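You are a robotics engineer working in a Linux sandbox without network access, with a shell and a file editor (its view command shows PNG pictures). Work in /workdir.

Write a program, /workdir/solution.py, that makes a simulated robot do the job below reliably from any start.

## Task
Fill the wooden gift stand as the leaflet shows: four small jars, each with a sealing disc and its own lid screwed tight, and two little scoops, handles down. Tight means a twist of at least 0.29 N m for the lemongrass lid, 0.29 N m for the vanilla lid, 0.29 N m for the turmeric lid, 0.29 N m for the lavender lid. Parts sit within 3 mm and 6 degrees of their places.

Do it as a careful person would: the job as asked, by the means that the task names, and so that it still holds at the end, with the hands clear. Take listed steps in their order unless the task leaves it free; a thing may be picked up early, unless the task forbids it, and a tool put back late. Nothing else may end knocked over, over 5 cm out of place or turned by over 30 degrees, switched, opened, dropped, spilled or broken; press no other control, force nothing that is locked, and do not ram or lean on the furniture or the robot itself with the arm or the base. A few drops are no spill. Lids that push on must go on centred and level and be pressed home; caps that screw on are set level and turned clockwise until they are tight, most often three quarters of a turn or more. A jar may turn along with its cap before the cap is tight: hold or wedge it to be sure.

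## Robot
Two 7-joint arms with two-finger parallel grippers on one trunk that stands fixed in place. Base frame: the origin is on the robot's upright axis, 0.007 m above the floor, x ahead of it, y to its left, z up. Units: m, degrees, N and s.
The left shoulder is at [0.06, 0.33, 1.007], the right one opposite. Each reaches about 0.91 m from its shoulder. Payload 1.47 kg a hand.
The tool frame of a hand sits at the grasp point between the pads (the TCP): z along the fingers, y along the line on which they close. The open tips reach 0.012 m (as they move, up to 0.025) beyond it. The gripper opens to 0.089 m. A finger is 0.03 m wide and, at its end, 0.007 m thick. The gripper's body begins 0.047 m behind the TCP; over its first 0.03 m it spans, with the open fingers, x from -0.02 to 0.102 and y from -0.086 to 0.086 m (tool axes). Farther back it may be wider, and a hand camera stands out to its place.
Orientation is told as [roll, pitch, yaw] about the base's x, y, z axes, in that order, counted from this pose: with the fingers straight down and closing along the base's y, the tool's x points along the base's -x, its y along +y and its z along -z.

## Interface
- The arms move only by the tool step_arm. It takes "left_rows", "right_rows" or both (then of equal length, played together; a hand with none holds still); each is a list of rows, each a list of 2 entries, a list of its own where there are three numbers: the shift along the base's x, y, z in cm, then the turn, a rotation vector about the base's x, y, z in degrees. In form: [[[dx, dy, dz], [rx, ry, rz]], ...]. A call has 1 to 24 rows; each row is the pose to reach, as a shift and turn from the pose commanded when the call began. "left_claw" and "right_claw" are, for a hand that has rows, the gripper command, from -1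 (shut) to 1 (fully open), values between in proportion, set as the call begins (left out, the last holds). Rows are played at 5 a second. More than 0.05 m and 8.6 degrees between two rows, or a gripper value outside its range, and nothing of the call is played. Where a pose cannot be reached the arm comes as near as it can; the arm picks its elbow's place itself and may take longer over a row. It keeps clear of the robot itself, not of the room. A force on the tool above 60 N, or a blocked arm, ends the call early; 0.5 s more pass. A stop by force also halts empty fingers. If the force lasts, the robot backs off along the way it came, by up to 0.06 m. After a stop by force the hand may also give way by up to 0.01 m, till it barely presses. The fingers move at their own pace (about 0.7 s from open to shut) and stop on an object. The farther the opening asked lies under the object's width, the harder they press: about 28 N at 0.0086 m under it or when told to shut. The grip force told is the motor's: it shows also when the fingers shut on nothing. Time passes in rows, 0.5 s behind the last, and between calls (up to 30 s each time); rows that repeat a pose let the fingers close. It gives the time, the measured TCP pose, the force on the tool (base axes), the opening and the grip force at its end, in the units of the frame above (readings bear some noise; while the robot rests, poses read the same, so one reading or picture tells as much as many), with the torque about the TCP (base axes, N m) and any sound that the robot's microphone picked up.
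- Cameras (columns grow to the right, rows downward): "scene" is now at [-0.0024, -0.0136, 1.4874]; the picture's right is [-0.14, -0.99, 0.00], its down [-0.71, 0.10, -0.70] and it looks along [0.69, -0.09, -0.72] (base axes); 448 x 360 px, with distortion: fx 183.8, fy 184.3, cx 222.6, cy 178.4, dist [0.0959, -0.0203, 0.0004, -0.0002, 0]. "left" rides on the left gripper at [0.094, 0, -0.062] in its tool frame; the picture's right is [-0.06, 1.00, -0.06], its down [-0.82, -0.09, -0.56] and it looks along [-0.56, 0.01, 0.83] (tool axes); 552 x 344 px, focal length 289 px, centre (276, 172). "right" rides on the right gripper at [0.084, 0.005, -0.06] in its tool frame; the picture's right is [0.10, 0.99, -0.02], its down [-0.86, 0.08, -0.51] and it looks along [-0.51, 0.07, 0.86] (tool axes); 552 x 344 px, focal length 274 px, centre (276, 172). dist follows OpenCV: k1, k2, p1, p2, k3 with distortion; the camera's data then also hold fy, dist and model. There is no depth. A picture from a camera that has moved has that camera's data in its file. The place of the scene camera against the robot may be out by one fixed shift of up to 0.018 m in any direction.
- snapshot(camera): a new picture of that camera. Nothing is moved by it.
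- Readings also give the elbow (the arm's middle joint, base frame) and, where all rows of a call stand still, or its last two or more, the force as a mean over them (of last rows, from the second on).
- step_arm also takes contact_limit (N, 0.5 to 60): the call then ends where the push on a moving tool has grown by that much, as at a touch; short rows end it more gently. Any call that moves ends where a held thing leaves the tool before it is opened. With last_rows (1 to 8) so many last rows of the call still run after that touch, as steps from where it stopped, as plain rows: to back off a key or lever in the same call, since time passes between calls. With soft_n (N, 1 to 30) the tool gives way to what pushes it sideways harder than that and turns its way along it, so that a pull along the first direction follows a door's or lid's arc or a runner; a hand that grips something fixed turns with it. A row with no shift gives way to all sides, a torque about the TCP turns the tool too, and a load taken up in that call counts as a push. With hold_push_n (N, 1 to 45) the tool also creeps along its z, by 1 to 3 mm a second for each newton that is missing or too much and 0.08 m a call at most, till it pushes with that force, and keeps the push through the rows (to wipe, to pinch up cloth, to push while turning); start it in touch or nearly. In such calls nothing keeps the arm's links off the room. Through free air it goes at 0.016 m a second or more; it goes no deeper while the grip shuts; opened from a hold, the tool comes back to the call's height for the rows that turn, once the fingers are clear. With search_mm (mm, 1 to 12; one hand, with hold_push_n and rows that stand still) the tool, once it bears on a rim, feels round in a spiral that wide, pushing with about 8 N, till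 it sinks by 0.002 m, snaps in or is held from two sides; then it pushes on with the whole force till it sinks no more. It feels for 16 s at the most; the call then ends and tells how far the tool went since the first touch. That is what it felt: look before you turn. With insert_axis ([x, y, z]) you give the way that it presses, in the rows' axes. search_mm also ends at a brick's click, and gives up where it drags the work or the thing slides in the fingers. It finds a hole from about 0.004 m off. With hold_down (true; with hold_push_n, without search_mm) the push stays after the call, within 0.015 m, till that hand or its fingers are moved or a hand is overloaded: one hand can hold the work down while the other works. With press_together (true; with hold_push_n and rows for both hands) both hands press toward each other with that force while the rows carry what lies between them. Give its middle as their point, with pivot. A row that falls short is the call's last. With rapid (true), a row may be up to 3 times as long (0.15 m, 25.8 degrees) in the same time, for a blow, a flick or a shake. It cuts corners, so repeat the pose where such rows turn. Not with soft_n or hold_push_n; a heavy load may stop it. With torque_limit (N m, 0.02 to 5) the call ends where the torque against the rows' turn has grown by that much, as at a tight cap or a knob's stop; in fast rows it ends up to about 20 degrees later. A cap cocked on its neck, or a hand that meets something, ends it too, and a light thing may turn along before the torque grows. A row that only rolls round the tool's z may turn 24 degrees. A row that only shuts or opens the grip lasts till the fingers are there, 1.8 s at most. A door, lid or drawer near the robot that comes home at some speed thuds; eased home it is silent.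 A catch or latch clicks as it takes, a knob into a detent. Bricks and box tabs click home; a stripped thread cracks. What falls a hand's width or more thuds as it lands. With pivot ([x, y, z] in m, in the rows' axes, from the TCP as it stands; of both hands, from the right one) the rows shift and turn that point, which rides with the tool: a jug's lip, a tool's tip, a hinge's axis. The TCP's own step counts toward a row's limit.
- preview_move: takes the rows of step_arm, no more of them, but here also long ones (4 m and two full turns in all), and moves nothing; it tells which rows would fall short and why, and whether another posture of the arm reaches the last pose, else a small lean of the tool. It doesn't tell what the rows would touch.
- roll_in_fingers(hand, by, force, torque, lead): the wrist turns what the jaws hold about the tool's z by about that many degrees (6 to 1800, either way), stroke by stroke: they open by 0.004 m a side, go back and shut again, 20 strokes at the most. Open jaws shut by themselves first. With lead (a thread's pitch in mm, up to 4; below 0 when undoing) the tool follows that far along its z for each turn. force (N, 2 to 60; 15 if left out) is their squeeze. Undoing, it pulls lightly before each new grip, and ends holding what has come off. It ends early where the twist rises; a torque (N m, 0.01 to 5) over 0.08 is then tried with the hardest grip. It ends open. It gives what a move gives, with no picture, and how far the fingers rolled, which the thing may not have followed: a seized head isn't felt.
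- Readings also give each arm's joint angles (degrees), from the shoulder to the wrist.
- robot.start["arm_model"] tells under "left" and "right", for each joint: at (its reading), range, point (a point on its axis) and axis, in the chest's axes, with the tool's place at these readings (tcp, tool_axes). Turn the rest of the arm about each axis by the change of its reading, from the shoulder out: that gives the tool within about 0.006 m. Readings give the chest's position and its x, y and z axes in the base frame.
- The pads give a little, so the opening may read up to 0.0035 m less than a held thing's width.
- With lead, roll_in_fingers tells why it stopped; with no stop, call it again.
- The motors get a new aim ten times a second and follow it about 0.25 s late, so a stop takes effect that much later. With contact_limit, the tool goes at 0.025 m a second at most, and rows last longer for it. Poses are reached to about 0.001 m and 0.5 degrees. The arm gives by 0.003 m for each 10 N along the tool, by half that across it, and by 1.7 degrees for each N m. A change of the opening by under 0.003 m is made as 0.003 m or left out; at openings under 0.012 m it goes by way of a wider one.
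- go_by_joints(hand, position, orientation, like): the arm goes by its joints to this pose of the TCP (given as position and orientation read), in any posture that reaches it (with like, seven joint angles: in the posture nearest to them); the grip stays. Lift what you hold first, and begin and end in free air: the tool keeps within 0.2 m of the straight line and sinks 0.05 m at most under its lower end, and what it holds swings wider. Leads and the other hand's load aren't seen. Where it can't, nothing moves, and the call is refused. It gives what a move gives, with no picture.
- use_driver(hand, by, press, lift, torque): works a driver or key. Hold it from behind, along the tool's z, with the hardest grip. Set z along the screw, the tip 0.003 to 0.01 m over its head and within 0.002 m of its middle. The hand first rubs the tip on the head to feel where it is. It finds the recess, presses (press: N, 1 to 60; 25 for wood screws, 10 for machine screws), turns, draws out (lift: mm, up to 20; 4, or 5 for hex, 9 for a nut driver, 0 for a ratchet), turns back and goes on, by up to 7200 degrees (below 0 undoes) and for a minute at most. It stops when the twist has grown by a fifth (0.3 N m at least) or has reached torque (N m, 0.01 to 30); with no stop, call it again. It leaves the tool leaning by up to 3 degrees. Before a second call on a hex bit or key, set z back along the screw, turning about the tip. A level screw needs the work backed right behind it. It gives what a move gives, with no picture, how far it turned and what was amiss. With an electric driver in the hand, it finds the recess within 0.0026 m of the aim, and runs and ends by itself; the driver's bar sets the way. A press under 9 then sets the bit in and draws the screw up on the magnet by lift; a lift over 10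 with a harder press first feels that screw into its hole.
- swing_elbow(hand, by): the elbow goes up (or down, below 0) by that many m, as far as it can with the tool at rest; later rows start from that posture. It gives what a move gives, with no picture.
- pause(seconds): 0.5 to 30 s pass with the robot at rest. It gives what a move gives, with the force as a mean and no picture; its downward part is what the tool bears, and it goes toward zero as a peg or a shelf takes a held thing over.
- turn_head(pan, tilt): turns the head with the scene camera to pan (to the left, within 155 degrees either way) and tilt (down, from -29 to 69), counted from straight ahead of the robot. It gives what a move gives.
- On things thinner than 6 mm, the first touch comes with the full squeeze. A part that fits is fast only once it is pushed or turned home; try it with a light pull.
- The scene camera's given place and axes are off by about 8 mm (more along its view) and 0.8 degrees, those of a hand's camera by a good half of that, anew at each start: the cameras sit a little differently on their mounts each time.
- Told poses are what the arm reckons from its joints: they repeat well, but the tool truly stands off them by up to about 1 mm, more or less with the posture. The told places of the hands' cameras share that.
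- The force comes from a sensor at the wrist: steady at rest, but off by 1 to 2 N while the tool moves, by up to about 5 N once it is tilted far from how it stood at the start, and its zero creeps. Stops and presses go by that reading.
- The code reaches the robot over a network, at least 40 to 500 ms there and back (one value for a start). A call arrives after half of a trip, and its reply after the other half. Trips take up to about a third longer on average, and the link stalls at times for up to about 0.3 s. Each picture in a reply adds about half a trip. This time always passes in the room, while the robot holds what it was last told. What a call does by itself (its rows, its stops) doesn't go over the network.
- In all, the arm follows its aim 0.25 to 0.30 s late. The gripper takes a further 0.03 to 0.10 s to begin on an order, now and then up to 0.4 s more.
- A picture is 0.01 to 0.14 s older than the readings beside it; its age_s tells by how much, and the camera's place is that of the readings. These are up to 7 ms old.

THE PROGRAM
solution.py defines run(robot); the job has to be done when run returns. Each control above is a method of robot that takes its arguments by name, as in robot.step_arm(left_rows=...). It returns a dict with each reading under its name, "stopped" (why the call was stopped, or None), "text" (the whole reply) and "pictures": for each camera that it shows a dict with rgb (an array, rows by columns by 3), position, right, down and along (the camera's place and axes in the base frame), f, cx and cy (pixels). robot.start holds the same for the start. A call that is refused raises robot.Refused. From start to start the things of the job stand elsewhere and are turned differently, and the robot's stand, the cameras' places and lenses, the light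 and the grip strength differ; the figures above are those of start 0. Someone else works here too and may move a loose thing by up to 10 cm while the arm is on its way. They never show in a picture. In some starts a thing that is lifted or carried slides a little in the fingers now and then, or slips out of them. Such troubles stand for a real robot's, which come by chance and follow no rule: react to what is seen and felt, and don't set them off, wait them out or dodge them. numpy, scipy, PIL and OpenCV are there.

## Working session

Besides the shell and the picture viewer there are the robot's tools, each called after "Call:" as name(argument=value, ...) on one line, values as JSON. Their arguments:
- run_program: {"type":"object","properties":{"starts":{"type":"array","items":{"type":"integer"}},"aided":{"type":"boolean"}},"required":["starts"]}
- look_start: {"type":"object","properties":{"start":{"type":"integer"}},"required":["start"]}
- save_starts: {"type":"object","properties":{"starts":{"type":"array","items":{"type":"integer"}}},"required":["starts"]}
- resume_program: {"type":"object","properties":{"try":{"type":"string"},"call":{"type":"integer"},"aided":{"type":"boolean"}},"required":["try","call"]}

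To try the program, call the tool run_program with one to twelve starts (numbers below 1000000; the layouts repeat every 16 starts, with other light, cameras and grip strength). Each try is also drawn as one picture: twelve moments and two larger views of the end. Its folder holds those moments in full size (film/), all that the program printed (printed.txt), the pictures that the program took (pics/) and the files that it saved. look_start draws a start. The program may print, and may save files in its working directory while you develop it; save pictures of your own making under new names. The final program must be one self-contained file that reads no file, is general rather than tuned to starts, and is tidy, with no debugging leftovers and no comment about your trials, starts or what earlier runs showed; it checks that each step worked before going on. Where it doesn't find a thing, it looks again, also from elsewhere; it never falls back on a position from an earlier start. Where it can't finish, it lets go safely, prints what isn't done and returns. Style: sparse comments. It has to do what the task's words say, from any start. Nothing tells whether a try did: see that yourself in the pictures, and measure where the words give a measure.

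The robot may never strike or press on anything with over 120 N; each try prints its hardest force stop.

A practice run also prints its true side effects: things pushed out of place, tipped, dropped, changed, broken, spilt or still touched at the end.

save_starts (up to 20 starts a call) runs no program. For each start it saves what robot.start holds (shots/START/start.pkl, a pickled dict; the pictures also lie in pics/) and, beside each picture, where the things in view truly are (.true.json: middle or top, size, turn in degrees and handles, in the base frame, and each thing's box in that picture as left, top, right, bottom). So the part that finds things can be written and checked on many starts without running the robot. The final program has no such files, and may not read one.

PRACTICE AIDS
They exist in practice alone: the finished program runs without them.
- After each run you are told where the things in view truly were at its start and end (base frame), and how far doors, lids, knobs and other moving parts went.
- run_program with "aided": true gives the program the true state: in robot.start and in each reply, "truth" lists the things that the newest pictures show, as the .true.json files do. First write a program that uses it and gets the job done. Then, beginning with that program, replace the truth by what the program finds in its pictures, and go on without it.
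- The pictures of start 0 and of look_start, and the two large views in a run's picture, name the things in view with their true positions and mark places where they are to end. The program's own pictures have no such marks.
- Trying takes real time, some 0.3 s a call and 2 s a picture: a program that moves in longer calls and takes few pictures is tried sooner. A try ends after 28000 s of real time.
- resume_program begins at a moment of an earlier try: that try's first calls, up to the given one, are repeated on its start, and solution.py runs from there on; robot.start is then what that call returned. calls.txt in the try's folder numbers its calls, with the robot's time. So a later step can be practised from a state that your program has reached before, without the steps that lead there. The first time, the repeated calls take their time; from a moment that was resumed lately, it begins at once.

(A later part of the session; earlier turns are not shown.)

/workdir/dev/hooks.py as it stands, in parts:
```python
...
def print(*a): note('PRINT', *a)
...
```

Call:
run_program(starts=[3009,3010,3011,3012,3013,3014,3015,3016,3017,3018,3019,3020])

```text
start 3009: the program ran to its end; ended at 1479 s after 693 calls; force stops 0; side effects: none; picture: runs/033_start3009/film.png
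truly, at the start (base frame, m): gift stand middle [0.578, -0.015, 0.904], turned -89.0 degrees; small lemongrass jar middle [0.525, 0.297, 0.926], turned 99.0 degrees; sealing disc middle [0.51, -0.236, 0.907], turned -166.0 degrees; small vanilla jar middle [0.6, 0.32, 0.926], turned -64.0 degrees; sealing disc middle [0.528, -0.309, 0.907], turned -166.0 degrees; small turmeric jar middle [0.479, 0.232, 0.926], turned -94.0 degrees; sealing disc middle [0.547, -0.383, 0.907], turned -166.0 degrees; small lavender jar middle [0.577, 0.211, 0.926], turned 103.0 degrees; sealing disc middle [0.566, -0.456, 0.907], turned -166.0 degrees; little wooden scoop middle [0.495, 0.168, 0.938], turned 117.0 degrees; little wooden scoop middle [0.599, 0.151, 0.938], turned 133.0 degrees; lemongrass lid middle [0.579, -0.207, 0.909], turned 110.0 degrees; vanilla lid middle [0.646, -0.43, 0.909], turned -60.0 degrees; turmeric lid middle [0.619, -0.364, 0.909], turned 110.0 degrees; lavender lid middle [0.609, -0.278, 0.909], turned 52.0 degrees; jar board middle [0.554, 0.232, 0.903], turned -88.0 degrees
truly, at the end (base frame, m): gift stand middle [0.578, -0.015, 0.904], turned -89.0 degrees; small lemongrass jar middle [0.618, 0.028, 0.924], turned 18.0 degrees; small vanilla jar middle [0.62, -0.057, 0.924], turned -106.0 degrees; small turmeric jar middle [0.533, 0.026, 0.924], turned -162.0 degrees; small lavender jar middle [0.536, -0.06, 0.924], turned 43.0 degrees; little wooden scoop middle [0.575, 0.09, 0.934], turned -88.0 degrees; little wooden scoop middle [0.58, -0.12, 0.934], turned -88.0 degrees; lemongrass lid middle [0.618, 0.028, 0.944], turned 131.0 degrees; vanilla lid middle [0.62, -0.057, 0.944], turned -58.0 degrees; turmeric lid middle [0.533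, 0.026, 0.944], turned 156.0 degrees; lavender lid middle [0.536, -0.06, 0.944], turned 55.0 degrees; jar leaflet middle [0.585, 0.572, 1.027], turned -88.0 degrees; lid board middle [0.574, -0.337, 0.899], turned -76.0 degrees; jar board middle [0.554, 0.232, 0.903], turned -88.0 degrees
truly, parts that move: power key slides from 0 (shut) to 2 (open) mm: -0 at the start, -0 to -0 on the way, -0 at the end
The stand is filled.

start 3010: the program ran to its end; ended at 1356 s after 669 calls; force stops 0; side effects: none; picture: runs/033_start3010/film.png
truly, at the start (base frame, m): gift stand middle [0.581, -0.164, 0.905], turned -97.0 degrees; small lemongrass jar middle [0.531, 0.15, 0.927], turned -144.0 degrees; sealing disc middle [0.524, -0.35, 0.909], turned 160.0 degrees; small vanilla jar middle [0.518, 0.054, 0.927], turned 129.0 degrees; sealing disc middle [0.499, -0.418, 0.909], turned 160.0 degrees; small turmeric jar middle [0.651, 0.159, 0.927], turned -92.0 degrees; sealing disc middle [0.475, -0.485, 0.909], turned 160.0 degrees; small lavender jar middle [0.603, 0.081, 0.927], turned 175.0 degrees; sealing disc middle [0.451, -0.552, 0.909], turned 160.0 degrees; little wooden scoop middle [0.587, -0.012, 0.939], turned 2.0 degrees; little wooden scoop middle [0.62, -0.013, 0.939], turned -109.0 degrees; lemongrass lid middle [0.554, -0.504, 0.911], turned 13.0 degrees; vanilla lid middle [0.516, -0.576, 0.911], turned 65.0 degrees; turmeric lid middle [0.597, -0.448, 0.911], turned 167.0 degrees; lavender lid middle [0.597, -0.373, 0.911], turned 138.0 degrees; jar leaflet middle [0.634, 0.447, 1.028], turned -97.0 degrees
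truly, at the end (base frame, m): gift stand middle [0.587, -0.163, 0.905], turned -97.0 degrees; small lemongrass jar middle [0.634, -0.127, 0.925], turned 149.0 degrees; small vanilla jar middle [0.623, -0.21, 0.925], turned 31.0 degrees; small turmeric jar middle [0.549, -0.117, 0.925], turned 168.0 degrees; small lavender jar middle [0.539, -0.201, 0.925], turned 101.0 degrees; little wooden scoop middle [0.574, -0.267, 0.935], turned -99.0 degrees; little wooden scoop middle [0.599, -0.059, 0.935], turned -97.0 degrees; lemongrass lid middle [0.634, -0.127, 0.945], turned -11.0 degrees; vanilla lid middle [0.623, -0.21, 0.945], turned 84.0 degrees; turmeric lid middle [0.549, -0.117, 0.945], turned 102.0 degrees; lavender lid middle [0.539, -0.201, 0.945], turned 135.0 degrees; jar leaflet middle [0.634, 0.447, 1.028], turned -97.0 degrees; lid board middle [0.527, -0.466, 0.9], turned -110.0 degrees
The stand is filled.

start 3011: the program ran to its end; ended at 1277 s after 687 calls; force stops 0; side effects: none; picture: runs/033_start3011/film.png
truly, at the start (base frame, m): gift stand middle [0.652, 0.076, 0.9], turned -87.0 degrees; small lemongrass jar middle [0.718, 0.336, 0.922], turned 19.0 degrees; sealing disc middle [0.595, -0.131, 0.903], turned -176.0 degrees; small vanilla jar middle [0.602, 0.322, 0.922], turned -45.0 degrees; sealing disc middle [0.599, -0.201, 0.903], turned -176.0 degrees; small turmeric jar middle [0.75, 0.407, 0.922], turned 142.0 degrees; sealing disc middle [0.604, -0.272, 0.903], turned -176.0 degrees; small lavender jar middle [0.637, 0.404, 0.922], turned 108.0 degrees; sealing disc middle [0.609, -0.342, 0.903], turned -176.0 degrees; little wooden scoop middle [0.688, 0.239, 0.934], turned -86.0 degrees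; little wooden scoop middle [0.761, 0.253, 0.926], turned 82.0 degrees; lemongrass lid middle [0.673, -0.125, 0.905], turned -169.0 degrees; vanilla lid middle [0.7, -0.339, 0.905], turned -100.0 degrees; turmeric lid middle [0.69, -0.268, 0.905], turned -96.0 degrees; lavender lid middle [0.671, -0.195, 0.905], turned -79.0 degrees; jar leaflet middle [0.681, 0.677, 1.023], turned -93.0 degrees
truly, at the end (base frame, m): gift stand middle [0.652, 0.076, 0.9], turned -87.0 degrees; small lemongrass jar middle [0.693, 0.121, 0.92], turned -83.0 degrees; small vanilla jar middle [0.696, 0.036, 0.92], turned -128.0 degrees; small turmeric jar middle [0.607, 0.117, 0.92], turned -19.0 degrees; small lavender jar middle [0.613, 0.031, 0.92], turned 19.0 degrees; little wooden scoop middle [0.657, -0.028, 0.93], turned -87.0 degrees; little wooden scoop middle [0.646, 0.182, 0.93], turned -86.0 degrees; lemongrass lid middle [0.693, 0.121, 0.94], turned 131.0 degrees; vanilla lid middle [0.696, 0.036, 0.94], turned -107.0 degrees; turmeric lid middle [0.607, 0.117, 0.94], turned -42.0 degrees; lavender lid middle [0.613, 0.031, 0.94], turned -83.0 degrees; jar board middle [0.661, 0.347, 0.899], turned -97.0 degrees
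truly, parts that move: power key slides from 0 (shut) to 2 (open) mm: -0 at the start, -0 to -0 on the way, -0 at the end
The stand is filled.

start 3012: the program ran to its end; ended at 1459 s after 677 calls; force stops 0; side effects: none; picture: runs/033_start3012/film.png
truly, at the start (base frame, m): gift stand middle [0.677, 0.101, 0.901], turned -88.0 degrees; small lemongrass jar middle [0.632, 0.417, 0.923], turned 175.0 degrees; sealing disc middle [0.607, -0.094, 0.905], turned -170.0 degrees; small vanilla jar middle [0.585, 0.331, 0.923], turned 77.0 degrees; sealing disc middle [0.618, -0.159, 0.905], turned -170.0 degrees; small turmeric jar middle [0.711, 0.432, 0.923], turned 9.0 degrees; sealing disc middle [0.629, -0.224, 0.905], turned -170.0 degrees; small lavender jar middle [0.677, 0.352, 0.923], turned -170.0 degrees; sealing disc middle [0.64, -0.289, 0.905], turned -170.0 degrees; little wooden scoop middle [0.555, 0.246, 0.927], turned 49.0 degrees; little wooden scoop middle [0.694, 0.268, 0.935], turned -96.0 degrees; lemongrass lid middle [0.681, -0.081, 0.906], turned 3.0 degrees; vanilla lid middle [0.702, -0.219, 0.906], turned -152.0 degrees; turmeric lid middle [0.731, -0.285, 0.906], turned 57.0 degrees; lavender lid middle [0.692, -0.146, 0.906], turned 136.0 degrees; jar leaflet middle [0.624, 0.696, 1.025], turned -87.0 degrees
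truly, at the end (base frame, m): gift stand middle [0.678, 0.101, 0.901], turned -88.0 degrees; small lemongrass jar middle [0.719, 0.146, 0.921], turned 1.0 degrees; small vanilla jar middle [0.723, 0.059, 0.921], turned -4.0 degrees; small turmeric jar middle [0.635, 0.142, 0.921], turned -153.0 degrees; small lavender jar middle [0.636, 0.058, 0.921], turned 115.0 degrees; little wooden scoop middle [0.675, 0.207, 0.931], turned -87.0 degrees; little wooden scoop middle [0.681, -0.004, 0.931], turned -87.0 degrees; lemongrass lid middle [0.719, 0.146, 0.942], turned 10.0 degrees; vanilla lid middle [0.723, 0.059, 0.942], turned -133.0 degrees; turmeric lid middle [0.635, 0.142, 0.942], turned 96.0 degrees; lavender lid middle [0.636, 0.058, 0.942], turned 84.0 degrees; jar board middle [0.656, 0.353, 0.9], turned -93.0 degrees
truly, parts that move: tare key slides from 0 (shut) to 2 (open) mm: -0 at the start, -0 to -0 on the way, -0 at the end; power key slides from 0 (shut) to 2 (open) mm: -0 at the start, -0 to -0 on the way, -0 at the end
The stand is filled.

start 3013: the program ran to its end; ended at 1350 s after 689 calls; force stops 0; side effects: none; picture: runs/033_start3013/film.png
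truly, at the start (base frame, m): gift stand middle [0.624, -0.044, 0.907], turned -88.0 degrees; small lemongrass jar middle [0.558, 0.178, 0.929], turned -117.0 degrees; sealing disc middle [0.59, -0.224, 0.911], turned -177.0 degrees; small vanilla jar middle [0.675, 0.177, 0.929], turned 140.0 degrees; sealing disc middle [0.594, -0.298, 0.911], turned -177.0 degrees; small turmeric jar middle [0.693, 0.273, 0.929], turned 68.0 degrees; sealing disc middle [0.598, -0.371, 0.911], turned -177.0 degrees; small lavender jar middle [0.597, 0.269, 0.929], turned 81.0 degrees; sealing disc middle [0.602, -0.445, 0.911], turned -177.0 degrees; little wooden scoop middle [0.618, 0.117, 0.941], turned 38.0 degrees; little wooden scoop middle [0.601, 0.209, 0.941], turned -125.0 degrees; lemongrass lid middle [0.657, -0.215, 0.912], turned -87.0 degrees; vanilla lid middle [0.707, -0.444, 0.912], turned -100.0 degrees; turmeric lid middle [0.668, -0.38, 0.912], turned -97.0 degrees; lavender lid middle [0.677, -0.301, 0.912], turned 121.0 degrees; jar leaflet middle [0.608, 0.558, 1.03], turned -87.0 degrees
truly, at the end (base frame, m): gift stand middle [0.625, -0.045, 0.907], turned -88.0 degrees; small lemongrass jar middle [0.666, -0.001, 0.927], turned 151.0 degrees; small vanilla jar middle [0.668, -0.087, 0.927], turned 43.0 degrees; small turmeric jar middle [0.582, -0.003, 0.927], turned -54.0 degrees; small lavender jar middle [0.583, -0.089, 0.927], turned -108.0 degrees; little wooden scoop middle [0.628, -0.149, 0.937], turned -89.0 degrees; little wooden scoop middle [0.622, 0.06, 0.937], turned -88.0 degrees; lemongrass lid middle [0.666, -0.001, 0.947], turned -107.0 degrees; vanilla lid middle [0.668, -0.087, 0.947], turned -100.0 degrees; turmeric lid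 middle [0.582, -0.003, 0.947], turned -62.0 degrees; lavender lid middle [0.583, -0.089, 0.947], turned 110.0 degrees; jar leaflet middle [0.608, 0.558, 1.03], turned -87.0 degrees; lid board middle [0.635, -0.332, 0.902], turned -87.0 degrees
truly, parts that move: power key slides from 0 (shut) to 2 (open) mm: -0 at the start, -0 to -0 on the way, -0 at the end
The stand is filled.

start 3014: the program ran to its end; ended at 1381 s after 666 calls; force stops 0; side effects: none; picture: runs/033_start3014/film.png
truly, at the start (base frame, m): gift stand middle [0.653, 0.075, 0.916], turned -82.0 degrees; small lemongrass jar middle [0.591, 0.414, 0.938], turned -33.0 degrees; sealing disc middle [0.577, -0.106, 0.919], turned -173.0 degrees; small vanilla jar middle [0.699, 0.333, 0.938], turned -134.0 degrees; sealing disc middle [0.586, -0.173, 0.919], turned -173.0 degrees; small turmeric jar middle [0.587, 0.316, 0.938], turned 10.0 degrees; sealing disc middle [0.594, -0.24, 0.919], turned -173.0 degrees; small lavender jar middle [0.67, 0.41, 0.938], turned -145.0 degrees; sealing disc middle [0.603, -0.307, 0.919], turned -173.0 degrees; little wooden scoop middle [0.573, 0.245, 0.95], turned -96.0 degrees; little wooden scoop middle [0.589, 0.23, 0.95], turned -177.0 degrees; lemongrass lid middle [0.689, -0.302, 0.921], turned 131.0 degrees; vanilla lid middle [0.644, -0.097, 0.921], turned 10.0 degrees; turmeric lid middle [0.66, -0.239, 0.921], turned -74.0 degrees; lavender lid middle [0.664, -0.163, 0.921], turned -101.0 degrees; jar board middle [0.637, 0.332, 0.915], turned -89.0 degrees
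truly, at the end (base frame, m): gift stand middle [0.654, 0.075, 0.916], turned -82.0 degrees; small lemongrass jar middle [0.69, 0.122, 0.936], turned -129.0 degrees; small vanilla jar middle [0.702, 0.038, 0.936], turned 150.0 degrees; small turmeric jar middle [0.606, 0.11, 0.936], turned -33.0 degrees; small lavender jar middle [0.617, 0.027, 0.936], turned 96.0 degrees; little wooden scoop middle [0.64, 0.178, 0.946], turned -82.0 degrees; little wooden scoop middle [0.668, -0.029, 0.946], turned -81.0 degrees; lemongrass lid middle [0.69, 0.122, 0.956], turned 157.0 degrees; vanilla lid middle [0.702, 0.038, 0.956], turned -34.0 degrees; turmeric lid middle [0.606, 0.11, 0.956], turned -29.0 degrees; lavender lid middle [0.617, 0.027, 0.956], turned -62.0 degrees; jar board middle [0.637, 0.332, 0.915], turned -89.0 degrees; jar leaflet middle [0.626, 0.684, 1.039], turned -88.0 degrees
truly, parts that move: power key slides from 0 (shut) to 2 (open) mm: -0 at the start, -0 to -0 on the way, -0 at the end; tare key slides from 0 (shut) to 2 (open) mm: -0 at the start, -0 to -0 on the way, -0 at the end
The stand is filled.

start 3015: the program ran to its end; ended at 1260 s after 666 calls; force stops 0; side effects: none; picture: runs/033_start3015/film.png
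truly, at the start (base frame, m): gift stand middle [0.601, -0.16, 0.912], turned -87.0 degrees; small lemongrass jar middle [0.694, 0.086, 0.934], turned -41.0 degrees; sealing disc middle [0.589, -0.342, 0.916], turned 171.0 degrees; small vanilla jar middle [0.595, 0.158, 0.934], turned 178.0 degrees; sealing disc middle [0.579, -0.408, 0.916], turned 171.0 degrees; small turmeric jar middle [0.689, 0.156, 0.934], turned 14.0 degrees; sealing disc middle [0.569, -0.474, 0.916], turned 171.0 degrees; small lavender jar middle [0.56, 0.096, 0.934], turned -20.0 degrees; sealing disc middle [0.559, -0.54, 0.916], turned 171.0 degrees; little wooden scoop middle [0.534, 0.0, 0.938], turned 168.0 degrees; little wooden scoop middle [0.668, -0.003, 0.946], turned 160.0 degrees; lemongrass lid middle [0.661, -0.351, 0.918], turned -50.0 degrees; vanilla lid middle [0.663, -0.568, 0.918], turned -82.0 degrees; turmeric lid middle [0.649, -0.5, 0.918], turned -161.0 degrees; lavender lid middle [0.677, -0.421, 0.918], turned 173.0 degrees; jar leaflet middle [0.661, 0.439, 1.036], turned -96.0 degrees
truly, at the end (base frame, m): gift stand middle [0.606, -0.159, 0.912], turned -88.0 degrees; small lemongrass jar middle [0.646, -0.116, 0.932], turned -109.0 degrees; small vanilla jar middle [0.65, -0.2, 0.932], turned 76.0 degrees; small turmeric jar middle [0.561, -0.12, 0.932], turned -115.0 degrees; small lavender jar middle [0.565, -0.205, 0.932], turned -149.0 degrees; little wooden scoop middle [0.601, -0.054, 0.942], turned -87.0 degrees; little wooden scoop middle [0.61, -0.264, 0.942], turned -87.0 degrees; lemongrass lid middle [0.646, -0.116, 0.953], turned -15.0 degrees; vanilla lid middle [0.65, -0.2, 0.953], turned -78.0 degrees; turmeric lid middle [0.561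, -0.12, 0.953], turned -126.0 degrees; lavender lid middle [0.565, -0.205, 0.953], turned 167.0 degrees; jar leaflet middle [0.661, 0.439, 1.036], turned -96.0 degrees; lid board middle [0.616, -0.448, 0.907], turned -99.0 degrees
truly, parts that move: power key slides from 0 (shut) to 2 (open) mm: -0 at the start, -0 to -0 on the way, -0 at the end
The stand is filled.

start 3016: the program ran to its end; ended at 1305 s after 678 calls; force stops 0; side effects: none; picture: runs/033_start3016/film.png
truly, at the start (base frame, m): gift stand middle [0.55, 0.069, 0.902], turned -86.0 degrees; small lemongrass jar middle [0.597, 0.394, 0.924], turned -119.0 degrees; sealing disc middle [0.494, -0.111, 0.905], turned -179.0 degrees; small vanilla jar middle [0.491, 0.306, 0.924], turned 138.0 degrees; sealing disc middle [0.495, -0.177, 0.905], turned -179.0 degrees; small turmeric jar middle [0.571, 0.311, 0.924], turned -149.0 degrees; sealing disc middle [0.496, -0.243, 0.905], turned -179.0 degrees; small lavender jar middle [0.524, 0.397, 0.924], turned -115.0 degrees; sealing disc middle [0.498, -0.309, 0.905], turned -179.0 degrees; little wooden scoop middle [0.508, 0.226, 0.936], turned -133.0 degrees; little wooden scoop middle [0.438, 0.253, 0.928], turned 125.0 degrees; lemongrass lid middle [0.575, -0.255, 0.907], turned -80.0 degrees; vanilla lid middle [0.584, -0.103, 0.907], turned -152.0 degrees; turmeric lid middle [0.563, -0.328, 0.907], turned -116.0 degrees; lavender lid middle [0.578, -0.186, 0.907], turned 139.0 degrees; lid board middle [0.535, -0.209, 0.897], turned -89.0 degrees
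truly, at the end (base frame, m): gift stand middle [0.554, 0.071, 0.902], turned -87.0 degrees; small lemongrass jar middle [0.594, 0.116, 0.922], turned 167.0 degrees; small vanilla jar middle [0.599, 0.031, 0.922], turned 57.0 degrees; small turmeric jar middle [0.51, 0.11, 0.922], turned 126.0 degrees; small lavender jar middle [0.515, 0.025, 0.922], turned 94.0 degrees; little wooden scoop middle [0.56, -0.034, 0.932], turned -87.0 degrees; little wooden scoop middle [0.548, 0.175, 0.932], turned -89.0 degrees; lemongrass lid middle [0.594, 0.116, 0.942], turned -134.0 degrees; vanilla lid middle [0.599, 0.031, 0.942], turned -168.0 degrees; turmeric lid middle [0.51, 0.11, 0.942], turned -151.0 degrees; lavender lid middle [0.515, 0.025, 0.942], turned 98.0 degrees; jar board middle [0.558, 0.327, 0.901], turned -86.0 degrees; jar leaflet middle [0.524, 0.67, 1.025], turned -88.0 degrees; lid board middle [0.535, -0.209, 0.897], turned -89.0 degrees
truly, parts that move: power key slides from 0 (shut) to 2 (open) mm: -0 at the start, -0 to -0 on the way, -0 at the end
The stand is filled.

start 3017: the program ran to its end; ended at 1330 s after 710 calls; force stops 0; side effects: none; picture: runs/033_start3017/film.png
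truly, at the start (base frame, m): gift stand middle [0.511, 0.03, 0.905], turned -87.0 degrees; small lemongrass jar middle [0.503, 0.256, 0.927], turned -101.0 degrees; sealing disc middle [0.49, -0.15, 0.909], turned -178.0 degrees; small vanilla jar middle [0.491, 0.351, 0.927], turned -106.0 degrees; sealing disc middle [0.493, -0.224, 0.909], turned -178.0 degrees; small turmeric jar middle [0.57, 0.277, 0.927], turned 18.0 degrees; sealing disc middle [0.495, -0.299, 0.909], turned -178.0 degrees; small lavender jar middle [0.583, 0.343, 0.927], turned 134.0 degrees; sealing disc middle [0.498, -0.373, 0.909], turned -178.0 degrees; little wooden scoop middle [0.459, 0.191, 0.939], turned -93.0 degrees; little wooden scoop middle [0.583, 0.185, 0.939], turned -100.0 degrees; lemongrass lid middle [0.58, -0.208, 0.911], turned 62.0 degrees; vanilla lid middle [0.582, -0.305, 0.911], turned -84.0 degrees; turmeric lid middle [0.616, -0.403, 0.907], turned -116.0 degrees; lavender lid middle [0.557, -0.142, 0.911], turned -70.0 degrees; lid board middle [0.532, -0.26, 0.9], turned -88.0 degrees
truly, at the end (base frame, m): gift stand middle [0.515, 0.029, 0.905], turned -87.0 degrees; small lemongrass jar middle [0.556, 0.074, 0.925], turned -136.0 degrees; small vanilla jar middle [0.56, -0.011, 0.925], turned 142.0 degrees; small turmeric jar middle [0.47, 0.069, 0.925], turned -105.0 degrees; small lavender jar middle [0.474, -0.016, 0.925], turned 18.0 degrees; little wooden scoop middle [0.51, 0.134, 0.935], turned -86.0 degrees; little wooden scoop middle [0.52, -0.075, 0.935], turned -88.0 degrees; lemongrass lid middle [0.556, 0.074, 0.946], turned 98.0 degrees; vanilla lid middle [0.56, -0.011, 0.946], turned -91.0 degrees; turmeric lid middle [0.47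, 0.069, 0.945], turned -74.0 degrees; lavender lid middle [0.474, -0.016, 0.945], turned -87.0 degrees; jar leaflet middle [0.522, 0.631, 1.029], turned -88.0 degrees; jar board middle [0.528, 0.284, 0.904], turned -88.0 degrees; lid board middle [0.532, -0.26, 0.9], turned -88.0 degrees
truly, parts that move: power key slides from 0 (shut) to 2 (open) mm: -0 at the start, -0 to -0 on the way, -0 at the end; tare key slides from 0 (shut) to 2 (open) mm: -0 at the start, -0 to -0 on the way, -0 at the end
vanilla disc: the fingers did not get hold of the disc
The stand is filled.

start 3018: the program ran to its end; ended at 1311 s after 665 calls; force stops 0; side effects: none; picture: runs/033_start3018/film.png
truly, at the start (base frame, m): gift stand middle [0.667, -0.141, 0.906], turned -95.0 degrees; small lemongrass jar middle [0.604, 0.134, 0.928], turned -151.0 degrees; sealing disc middle [0.585, -0.31, 0.91], turned 173.0 degrees; small vanilla jar middle [0.611, 0.214, 0.928], turned -157.0 degrees; sealing disc middle [0.577, -0.374, 0.91], turned 173.0 degrees; small turmeric jar middle [0.715, 0.106, 0.928], turned 103.0 degrees; sealing disc middle [0.568, -0.439, 0.91], turned 173.0 degrees; small lavender jar middle [0.731, 0.186, 0.928], turned -41.0 degrees; sealing disc middle [0.56, -0.503, 0.91], turned 173.0 degrees; little wooden scoop middle [0.645, 0.039, 0.94], turned 114.0 degrees; little wooden scoop middle [0.708, 0.047, 0.94], turned -98.0 degrees; lemongrass lid middle [0.655, -0.385, 0.912], turned -21.0 degrees; vanilla lid middle [0.653, -0.314, 0.912], turned -122.0 degrees; turmeric lid middle [0.68, -0.558, 0.908], turned 44.0 degrees; lavender lid middle [0.642, -0.467, 0.912], turned -50.0 degrees; jar leaflet middle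 [0.707, 0.472, 1.03], turned -96.0 degrees
truly, at the end (base frame, m): gift stand middle [0.669, -0.141, 0.906], turned -95.0 degrees; small lemongrass jar middle [0.715, -0.102, 0.926], turned -165.0 degrees; small vanilla jar middle [0.707, -0.188, 0.926], turned 75.0 degrees; small turmeric jar middle [0.63, -0.095, 0.926], turned 75.0 degrees; small lavender jar middle [0.623, -0.179, 0.926], turned -164.0 degrees; little wooden scoop middle [0.659, -0.245, 0.936], turned -94.0 degrees; little wooden scoop middle [0.679, -0.036, 0.936], turned -95.0 degrees; lemongrass lid middle [0.715, -0.102, 0.947], turned 12.0 degrees; vanilla lid middle [0.707, -0.188, 0.947], turned -147.0 degrees; turmeric lid middle [0.63, -0.095, 0.947], turned 81.0 degrees; lavender lid middle [0.623, -0.179, 0.947], turned -64.0 degrees; lid board middle [0.611, -0.412, 0.901], turned -97.0 degrees; jar leaflet middle [0.707, 0.472, 1.03], turned -96.0 degrees
truly, parts that move: power key slides from 0 (shut) to 2 (open) mm: -0 at the start, -0 to -0 on the way, -0 at the end
The stand is filled.

start 3019: the program ran to its end; ended at 1454 s after 714 calls; force stops 0; side effects: none; picture: runs/033_start3019/film.png
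truly, at the start (base frame, m): gift stand middle [0.594, -0.083, 0.913], turned -99.0 degrees; small lemongrass jar middle [0.643, 0.117, 0.935], turned -146.0 degrees; sealing disc middle [0.546, -0.309, 0.916], turned -175.0 degrees; small vanilla jar middle [0.689, 0.206, 0.935], turned -171.0 degrees; sealing disc middle [0.552, -0.382, 0.916], turned -175.0 degrees; small turmeric jar middle [0.56, 0.164, 0.935], turned 51.0 degrees; sealing disc middle [0.559, -0.454, 0.916], turned -175.0 degrees; small lavender jar middle [0.617, 0.217, 0.935], turned -57.0 degrees; sealing disc middle [0.565, -0.527, 0.916], turned -175.0 degrees; little wooden scoop middle [0.534, 0.083, 0.947], turned -5.0 degrees; little wooden scoop middle [0.589, 0.108, 0.947], turned 141.0 degrees; lemongrass lid middle [0.635, -0.448, 0.918], turned 23.0 degrees; vanilla lid middle [0.622, -0.303, 0.918], turned -108.0 degrees; turmeric lid middle [0.629, -0.375, 0.918], turned -48.0 degrees; lavender lid middle [0.636, -0.531, 0.918], turned 3.0 degrees; jar leaflet middle [0.664, 0.507, 1.036], turned -95.0 degrees
truly, at the end (base frame, m): gift stand middle [0.595, -0.083, 0.913], turned -99.0 degrees; small lemongrass jar middle [0.643, -0.048, 0.933], turned 132.0 degrees; small vanilla jar middle [0.63, -0.132, 0.933], turned 60.0 degrees; small turmeric jar middle [0.56, -0.035, 0.933], turned -29.0 degrees; small lavender jar middle [0.547, -0.119, 0.933], turned -167.0 degrees; little wooden scoop middle [0.579, -0.186, 0.943], turned -99.0 degrees; little wooden scoop middle [0.612, 0.02, 0.943], turned -99.0 degrees; lemongrass lid middle [0.643, -0.048, 0.953], turned 25.0 degrees; vanilla lid middle [0.63, -0.132, 0.953], turned -125.0 degrees; turmeric lid middle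 [0.56, -0.035, 0.953], turned -3.0 degrees; lavender lid middle [0.547, -0.119, 0.953], turned 22.0 degrees; lid board middle [0.594, -0.415, 0.908], turned -85.0 degrees; jar leaflet middle [0.664, 0.507, 1.036], turned -95.0 degrees
truly, parts that move: tare key slides from 0 (shut) to 2 (open) mm: -0 at the start, -0 to -0 on the way, -0 at the end; power key slides from 0 (shut) to 2 (open) mm: -0 at the start, -0 to -0 on the way, -0 at the end
left scoop: the scoop does not go home
The stand is filled.

start 3020: the program ran to its end; ended at 1516 s after 731 calls; force stops 0; side effects: none; picture: runs/033_start3020/film.png
truly, at the start (base frame, m): gift stand middle [0.687, 0.054, 0.903], turned -92.0 degrees; small lemongrass jar middle [0.737, 0.284, 0.925], turned -27.0 degrees; sealing disc middle [0.663, -0.134, 0.907], turned 171.0 degrees; small vanilla jar middle [0.598, 0.394, 0.922], turned 104.0 degrees; sealing disc middle [0.652, -0.206, 0.907], turned 171.0 degrees; small turmeric jar middle [0.731, 0.369, 0.925], turned 8.0 degrees; sealing disc middle [0.64, -0.279, 0.907], turned 171.0 degrees; small lavender jar middle [0.615, 0.3, 0.925], turned 115.0 degrees; sealing disc middle [0.629, -0.351, 0.907], turned 171.0 degrees; little wooden scoop middle [0.624, 0.241, 0.937], turned 70.0 degrees; little wooden scoop middle [0.674, 0.336, 0.937], turned 137.0 degrees; lemongrass lid middle [0.696, -0.366, 0.909], turned -115.0 degrees; vanilla lid middle [0.729, -0.285, 0.909], turned 142.0 degrees; turmeric lid middle [0.751, -0.146, 0.909], turned 14.0 degrees; lavender lid middle [0.716, -0.216, 0.909], turned -42.0 degrees; jar leaflet middle [0.701, 0.666, 1.027], turned -91.0 degrees
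truly, at the end (base frame, m): gift stand middle [0.692, 0.066, 0.903], turned -92.0 degrees; small lemongrass jar middle [0.735, 0.106, 0.923], turned -67.0 degrees; small vanilla jar middle [0.732, 0.021, 0.923], turned 6.0 degrees; small turmeric jar middle [0.65, 0.11, 0.923], turned -96.0 degrees; small lavender jar middle [0.648, 0.025, 0.923], turned 52.0 degrees; little wooden scoop middle [0.688, -0.038, 0.933], turned -93.0 degrees; little wooden scoop middle [0.696, 0.171, 0.933], turned -91.0 degrees; lemongrass lid middle [0.735, 0.106, 0.944], turned -155.0 degrees; vanilla lid middle [0.732, 0.021, 0.944], turned 152.0 degrees; turmeric lid middle [0.65, 0.11, 0.944], turned -16.0 degrees; lavender lid middle [0.648, 0.025, 0.944], turned -100.0 degrees
truly, parts that move: power key slides from 0 (shut) to 2 (open) mm: -0 at the start, -0 to -0 on the way, -0 at the end
The stand is filled.
```

```bash
cd /workdir && cat > tmp/m33.py <<'E'
import numpy as np,sys
# stand x y z yaw | 4 jars xy | jar z | 2 scoops x y yaw | scoop z | highest lid z
D={3009:"578 -15 904 -89 618 28 620 -57 533 26 536 -60 924 575 90 -88 580 -120 -88 934 944",
3010:"587 -163 905 -97 634 -127 623 -210 549 -117 539 -201 925 599 -59 -97 574 -267 -99 935 945",
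3011:"652 76 900 -87 693 121 696 36 607 117 613 31 920 646 182 -86 657 -28 -87 930 940",
3012:"678 101 901 -88 719 146 723 59 635 142 636 58 921 675 207 -87 681 -4 -87 931 942",
3013:"625 -45 907 -88 666 -1 668 -87 582 -3 583 -89 927 622 60 -88 628 -149 -89 937 947",
3014:"654 75 916 -82 690 122 702 38 606 110 617 27 936 640 178 -82 668 -29 -81 946 956",
3015:"606 -159 912 -88 646 -116 650 -200 561 -120 565 -205 932 601 -54 -87 610 -264 -87 942 953",
3016:"554 71 902 -87 594 116 599 31 510 110 515 25 922 548 175 -89 560 -34 -87 932 942",
3017:"515 29 905 -87 556 74 560 -11 470 69 474 -16 925 510 134 -86 520 -75 -88 935 946",
3018:"669 -141 906 -95 715 -102 707 -188 630 -95 623 -179 926 679 -36 -95 659 -245 -94 936 947",
3019:"595 -83 913 -99 643 -48 630 -132 560 -35 547 -119 933 612 20 -99 579 -186 -99 943 953",
3020:"692 66 903 -92 735 106 732 21 650 110 648 25 923 696 171 -91 688 -38 -93 933 944"}
def report(D):
  for k,s in D.items():
    v=np.array(s.split(),float); a=np.radians(v[3]); R=np.array([[np.cos(a),-np.sin(a)],[np.sin(a),np.cos(a)]])
    J=(v[4:12].reshape(4,2)-v[:2])@R-42.5*np.array([[-1,1],[1,1],[-1,-1],[1,-1]]); S=v[13:19].reshape(2,3)
    H=(S[:,:2]-v[:2])@R-[[-105,0],[105,0]]
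    print(k,'jars',np.hypot(*J.T).round(1),'scoops',np.hypot(*H.T).round(1),'turn',S[:,2]-v[3],'z',v[12]-v[2],v[19]-v[2],v[20]-v[2])
if __name__=='__main__': report(D)
E
python3 tmp/m33.py; ls runs/033_start3019/pics | grep png | tail -36 | tr '\n' ' '; echo; awk '{print $4}' runs/033_start3020/calls.txt | sort | uniq -c; cat > tmp/seq.py <<'E'
import sys,glob,json,numpy as np
for f in sorted(glob.glob(sys.argv[1]+'/pics/*.json')):
    j=json.load(open(f)); p=j['position']
    print(f.split('/')[-1][:5],*[round(100*x) for x in p],end=' | ')
E
python3 tmp/seq.py runs/033_start3020
```

```text
3009 jars [1.8 1.3 1.9 1.8] scoops [1.2 0.2] turn [1. 1.] z 20.0 30.0 40.0
3010 jars [1.1 1.1 1.7 1.2] scoops [0.8 0.3] turn [ 0. -2.] z 20.0 30.0 40.0
3011 jars [0.9 0.7 0.9 1.3] scoops [1.3 1. ] turn [1. 0.] z 20.0 30.0 40.0
3012 jars [1.  1.5 1.  1.4] scoops [1.3 0.7] turn [1. 1.] z 20.0 30.0 41.0
3013 jars [0.  1.4 1.4 1. ] scoops [0.7 1.1] turn [ 0. -1.] z 20.0 30.0 40.0
3014 jars [1.  0.8 1.2 0.8] scoops [1.2 0.6] turn [0. 1.] z 20.0 30.0 40.0
3015 jars [1.4 0.  2.2 2. ] scoops [1.3 0.3] turn [1. 1.] z 20.0 30.0 41.0
3016 jars [0.4 0.4 1.4 1.8] scoops [1.  0.5] turn [-2.  0.] z 20.0 30.0 40.0
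3017 jars [0.9 0.4 0.4 0.9] scoops [0.5 1. ] turn [ 1. -1.] z 20.0 30.0 41.0
3018 jars [0.4 1.1 0.4 0.6] scoops [0.9 1. ] turn [0. 1.] z 20.0 30.0 41.0
3019 jars [0.7 0.5 0.7 0.9] scoops [0.9 0.8] turn [0. 0.] z 20.0 30.0 40.0
3020 jars [1.4 1.4 1.  0. ] scoops [0.3 1. ] turn [ 1. -1.] z 20.0 30.0 41.0
606_left.png 608_left.png 626_left.png 633_left.png 635_left.png 638_left.png 640_left.png 645_left.png 647_left.png 657_left.png 659_left.png 662_right.png 664_right.png 676_right.png 678_right.png 681_left.png 683_left.png 688_left.png 690_left.png 700_left.png 702_left.png 705_left.png 707_left.png 712_left.png 714_left.png 723_left.png 725_left.png 728_right.png 730_right.png 747_right.png 749_right.png 752_right.png 754_right.png 764_right.png 766_right.png 768_right.png 
      8 go_by_joints
    167 snapshot
    556 step_arm
000_l 25 62 122 | 000_r 27 -16 130 | 000_s -1 0 148 | 009_r 59 -3 134 | 012_r 62 14 119 | 014_r 74 -4 119 | 017_r 63 -1 114 | 019_r 64 7 114 | 022_r 56 12 113 | 024_r 72 8 113 | 027_r 67 1 114 | 029_r 68 -8 112 | 035_l 73 15 119 | 037_l 64 -5 119 | 040_l 63 10 115 | 042_l 68 10 115 | 045_l 69 19 113 | 047_l 74 3 113 | 050_l 64 3 115 | 052_l 58 -3 113 | 056_l 44 45 132 | 058_l 57 45 132 | 062_r 62 -26 122 | 064_r 71 -22 122 | 067_r 65 -17 122 | 071_l 63 36 122 | 073_l 72 32 122 | 075_l 66 27 122 | 079_l 73 37 109 | 081_l 78 39 108 | 087_l 78 39 106 | 090_l 65 10 107 | 092_l 70 7 106 | 099_l 70 7 108 | 101_l 64 10 109 | 105_l 74 28 110 | 107_l 78 25 108 | 113_l 78 25 106 | 115_l 73 10 111 | 117_l 78 7 106 | 124_l 78 7 108 | 126_l 73 9 109 | 130_l 61 30 110 | 132_l 66 26 108 | 138_l 66 26 106 | 140_l 64 1 111 | 142_l 68 -3 106 | 149_l 68 -3 108 | 151_l 64 1 109 | 155_l 59 39 109 | 157_l 65 40 108 | 162_l 62 40 107 | 165_l 73 1 111 | 167_l 77 -3 107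 | 173_l 77 -3 108 | 175_l 73 1 109 | 179_r 66 -13 106 | 181_r 71 -10 104 | 188_r 71 -10 104 | 191_r 64 10 109 | 193_r 69 14 109 | 200_r 70 14 108 | 203_r 64 10 110 | 206_r 62 -19 106 | 208_r 68 -21 106 | 216_r 68 -21 106 | 218_r 71 8 110 | 220_r 75 13 110 | 228_r 75 13 109 | 230_r 71 8 109 | 234_r 64 -28 106 | 236_r 70 -24 104 | 244_r 69 -24 104 | 246_r 64 2 109 | 248_r 70 4 109 | 256_r 70 4 108 | 258_r 64 2 110 | 261_r 63 -35 106 | 263_r 68 -36 105 | 271_r 68 -36 105 | 273_r 72 1 109 | 275_r 77 4 109 | 282_r 77 4 108 | 284_r 72 1 110 | 288_r 75 -14 106 | 290_r 81 -11 104 | 295_r 80 -11 104 | 297_r 64 10 110 | 299_r 66 16 108 | 329_r 70 10 108 | 331_r 64 10 110 | 336_r 67 -38 106 | 338_r 72 -34 106 | 343_r 72 -34 106 | 345_r 71 8 110 | 347_r 74 13 109 | 390_r 76 11 110 | 392_r 70 10 110 | 396_r 72 -21 106 | 398_r 75 -16 104 | 403_r 74 -16 104 | 405_r 64 2 110 | 408_r 66 8 108 | 437_r 70 1 108 | 439_r 64 2 110 | 443_r 71 -28 106 | 445_r 77 -29 106 | 451_r 77 -29 105 | 453_r 72 1 110 | 455_r 75 6 109 | 486_r 77 1 109 | 488_r 72 3 110 | 493_l 63 16 109 | 495_l 65 9 110 | 500_l 65 9 113 | 502_l 65 9 113 | 522_l 64 9 113 | 529_l 64 9 110 | 531_l 65 16 109 | 534_r 72 7 109 | 536_r 74 13 110 | 541_r 74 13 115 | 543_r 74 13 115 | 563_r 75 13 115 | 570_r 75 13 110 | 572_r 70 8 109 | 575_l 63 7 109 | 577_l 65 0 110 | 583_l 65 0 110 | 585_l 65 0 110 | 602_l 64 0 110 | 609_l 64 0 110 | 611_l 65 6 109 | 615_l 71 6 109 | 617_l 74 0 110 | 622_l 74 -1 110 | 624_l 74 -1 110 | 641_l 73 -1 110 | 648_l 73 -1 110 | 650_l 72 6 109 | 654_l 62 24 112 | 656_l 68 22 111 | 661_l 68 22 107 | 663_l 69 -4 112 | 672_l 74 -4 110 | 674_l 69 -4 112 | 677_r 69 -4 112 | 679_r 71 1 109 | 696_r 74 -4 110 | 698_r 69 -4 112 | 702_r 69 -4 112 | 704_r 74 -1 110 | 712_r 74 -3 110 | 714_r 69 -4 112 | 717_l 67 34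 112 | 719_l 73 33 111 | 724_l 73 33 107 | 727_l 69 17 107 | 736_l 75 16 110 | 738_l 69 17 112 | 742_r 65 16 111 | 744_r 71 18 112 | 760_r 71 18 112 | 762_r 66 16 111 | 766_l 69 18 112 | 768_l 75 18 111 | 773_l 75 18 107 | 775_l 69 17 112 | 784_l 75 16 110 | 786_l 69 17 112 | 
```

View /workdir/runs/033_start3020/film.png

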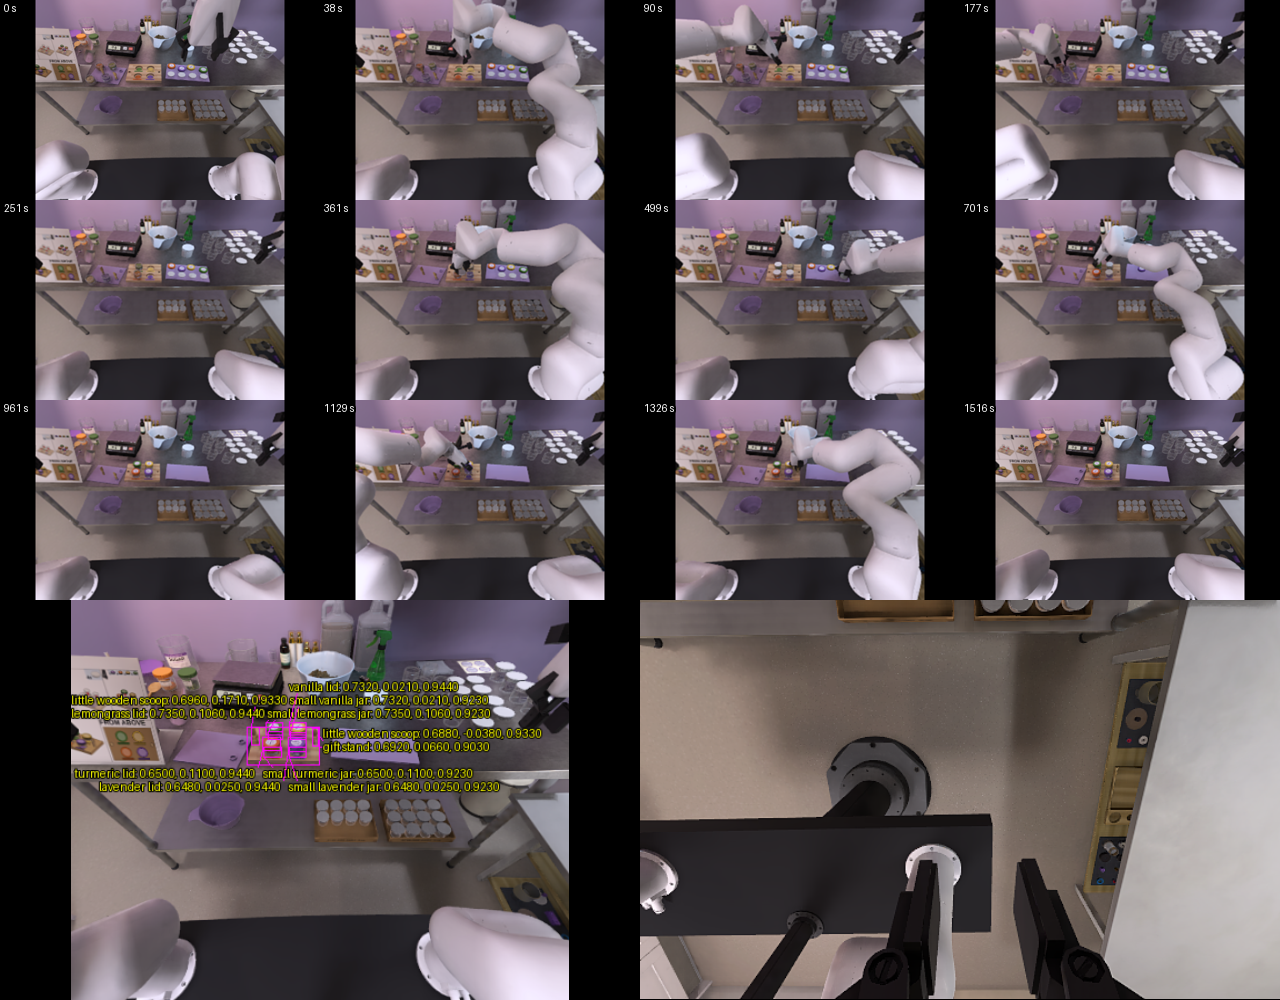

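```bash
cd /workdir && python3 tmp/seq.py runs/033_start3019 | tr '|' '\n' | tail -38 | tr '\n' '|'; echo; tail -32 runs/033_start3019/calls.txt | awk '{printf "%s %s %s; ", $1,$2,substr($4,1,4)}'; cat > tmp/y8.py <<'E'
import json,cv2,numpy as np
ims=[]
for R,n,P in [('3020','760_right',(.696,.171,.955)),('3020','762_right',(.696,.171,.955)),('3020','784_left',(.696,.171,.955)),('3020','786_left',(.696,.171,.955)),('3019','676_right',(.579,-.186,.965)),('3019','678_right',(.579,-.186,.965)),('3019','700_left',(.579,-.186,.965)),('3019','702_left',(.579,-.186,.965)),('3019','747_right',(.612,.02,.965)),('3019','749_right',(.612,.02,.965)),('3019','764_right',(.612,.02,.965)),('3019','766_right',(.612,.02,.965))]:
    R=f'runs/033_start{R}/pics/'
    j=json.load(open(R+n+'.json')); im=cv2.imread(R+n+'.png')
    d=np.array(P)-j['position']; l=np.array([d@j['right'],d@j['down'],d@j['along']])
    c=np.array([j['cx'],j['cy']])+j['f']*l[:2]/l[2]; r=0.03*j['f']/l[2]; k=150/r
    M=np.array([[k,0,150-k*c[0]],[0,k,150-k*c[1]]])
    o=cv2.warpAffine(im,M,(300,300),flags=cv2.INTER_CUBIC); cv2.putText(o,R[14:18]+' '+n,(2,14),0,.5,(0,255,255)); ims.append(o)
cv2.imwrite('tmp/sc3020.png',np.vstack([np.hstack(ims[i:i+4]) for i in range(0,12,4)]))
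E
python3 tmp/y8.py
```

```text
 601_l 64 -14 111 | 606_l 64 -14 111 | 608_l 64 -14 111 | 626_l 63 -14 111 | 633_l 63 -14 111 | 635_l 64 -8 110 | 638_l 53 8 113 | 640_l 58 6 112 | 645_l 58 6 109 | 647_l 58 -19 114 | 657_l 63 -19 111 | 659_l 58 -19 113 | 662_r 58 -19 113 | 664_r 62 -16 110 | 676_r 63 -20 111 | 678_r 58 -19 113 | 681_l 59 11 113 | 683_l 64 9 112 | 688_l 64 9 109 | 690_l 61 2 109 | 700_l 67 2 111 | 702_l 61 2 113 | 705_l 61 2 113 | 707_l 67 2 111 | 712_l 67 2 108 | 714_l 61 2 109 | 723_l 67 1 111 | 725_l 61 2 113 | 728_r 61 2 113 | 730_r 67 1 111 | 747_r 66 0 111 | 749_r 61 2 113 | 752_r 61 2 113 | 754_r 66 5 110 | 764_r 57 -8 125 | 766_r 66 1 111 | 768_r 61 2 113 | 
683 1392.9 step; 684 1395.8 step; 685 1397.1 step; 686 1399.9 step; 687 1401.2 step; 688 1404.2 step; 689 1405.6 step; 690 1408.2 step; 691 1411.1 step; 692 1411.3 snap; 693 1412.7 step; 694 1412.9 snap; 695 1417.8 step; 696 1421.6 step; 697 1421.8 snap; 698 1423.7 step; 699 1423.9 snap; 700 1425.4 step; 701 1428.7 step; 702 1430.0 step; 703 1431.4 step; 704 1432.7 step; 705 1435.2 step; 706 1439.2 step; 707 1442.4 step; 708 1444.1 step; 709 1444.3 snap; 710 1447.7 step; 711 1447.9 snap; 712 1449.3 step; 713 1449.7 snap; 714 1454.0 step; 
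```

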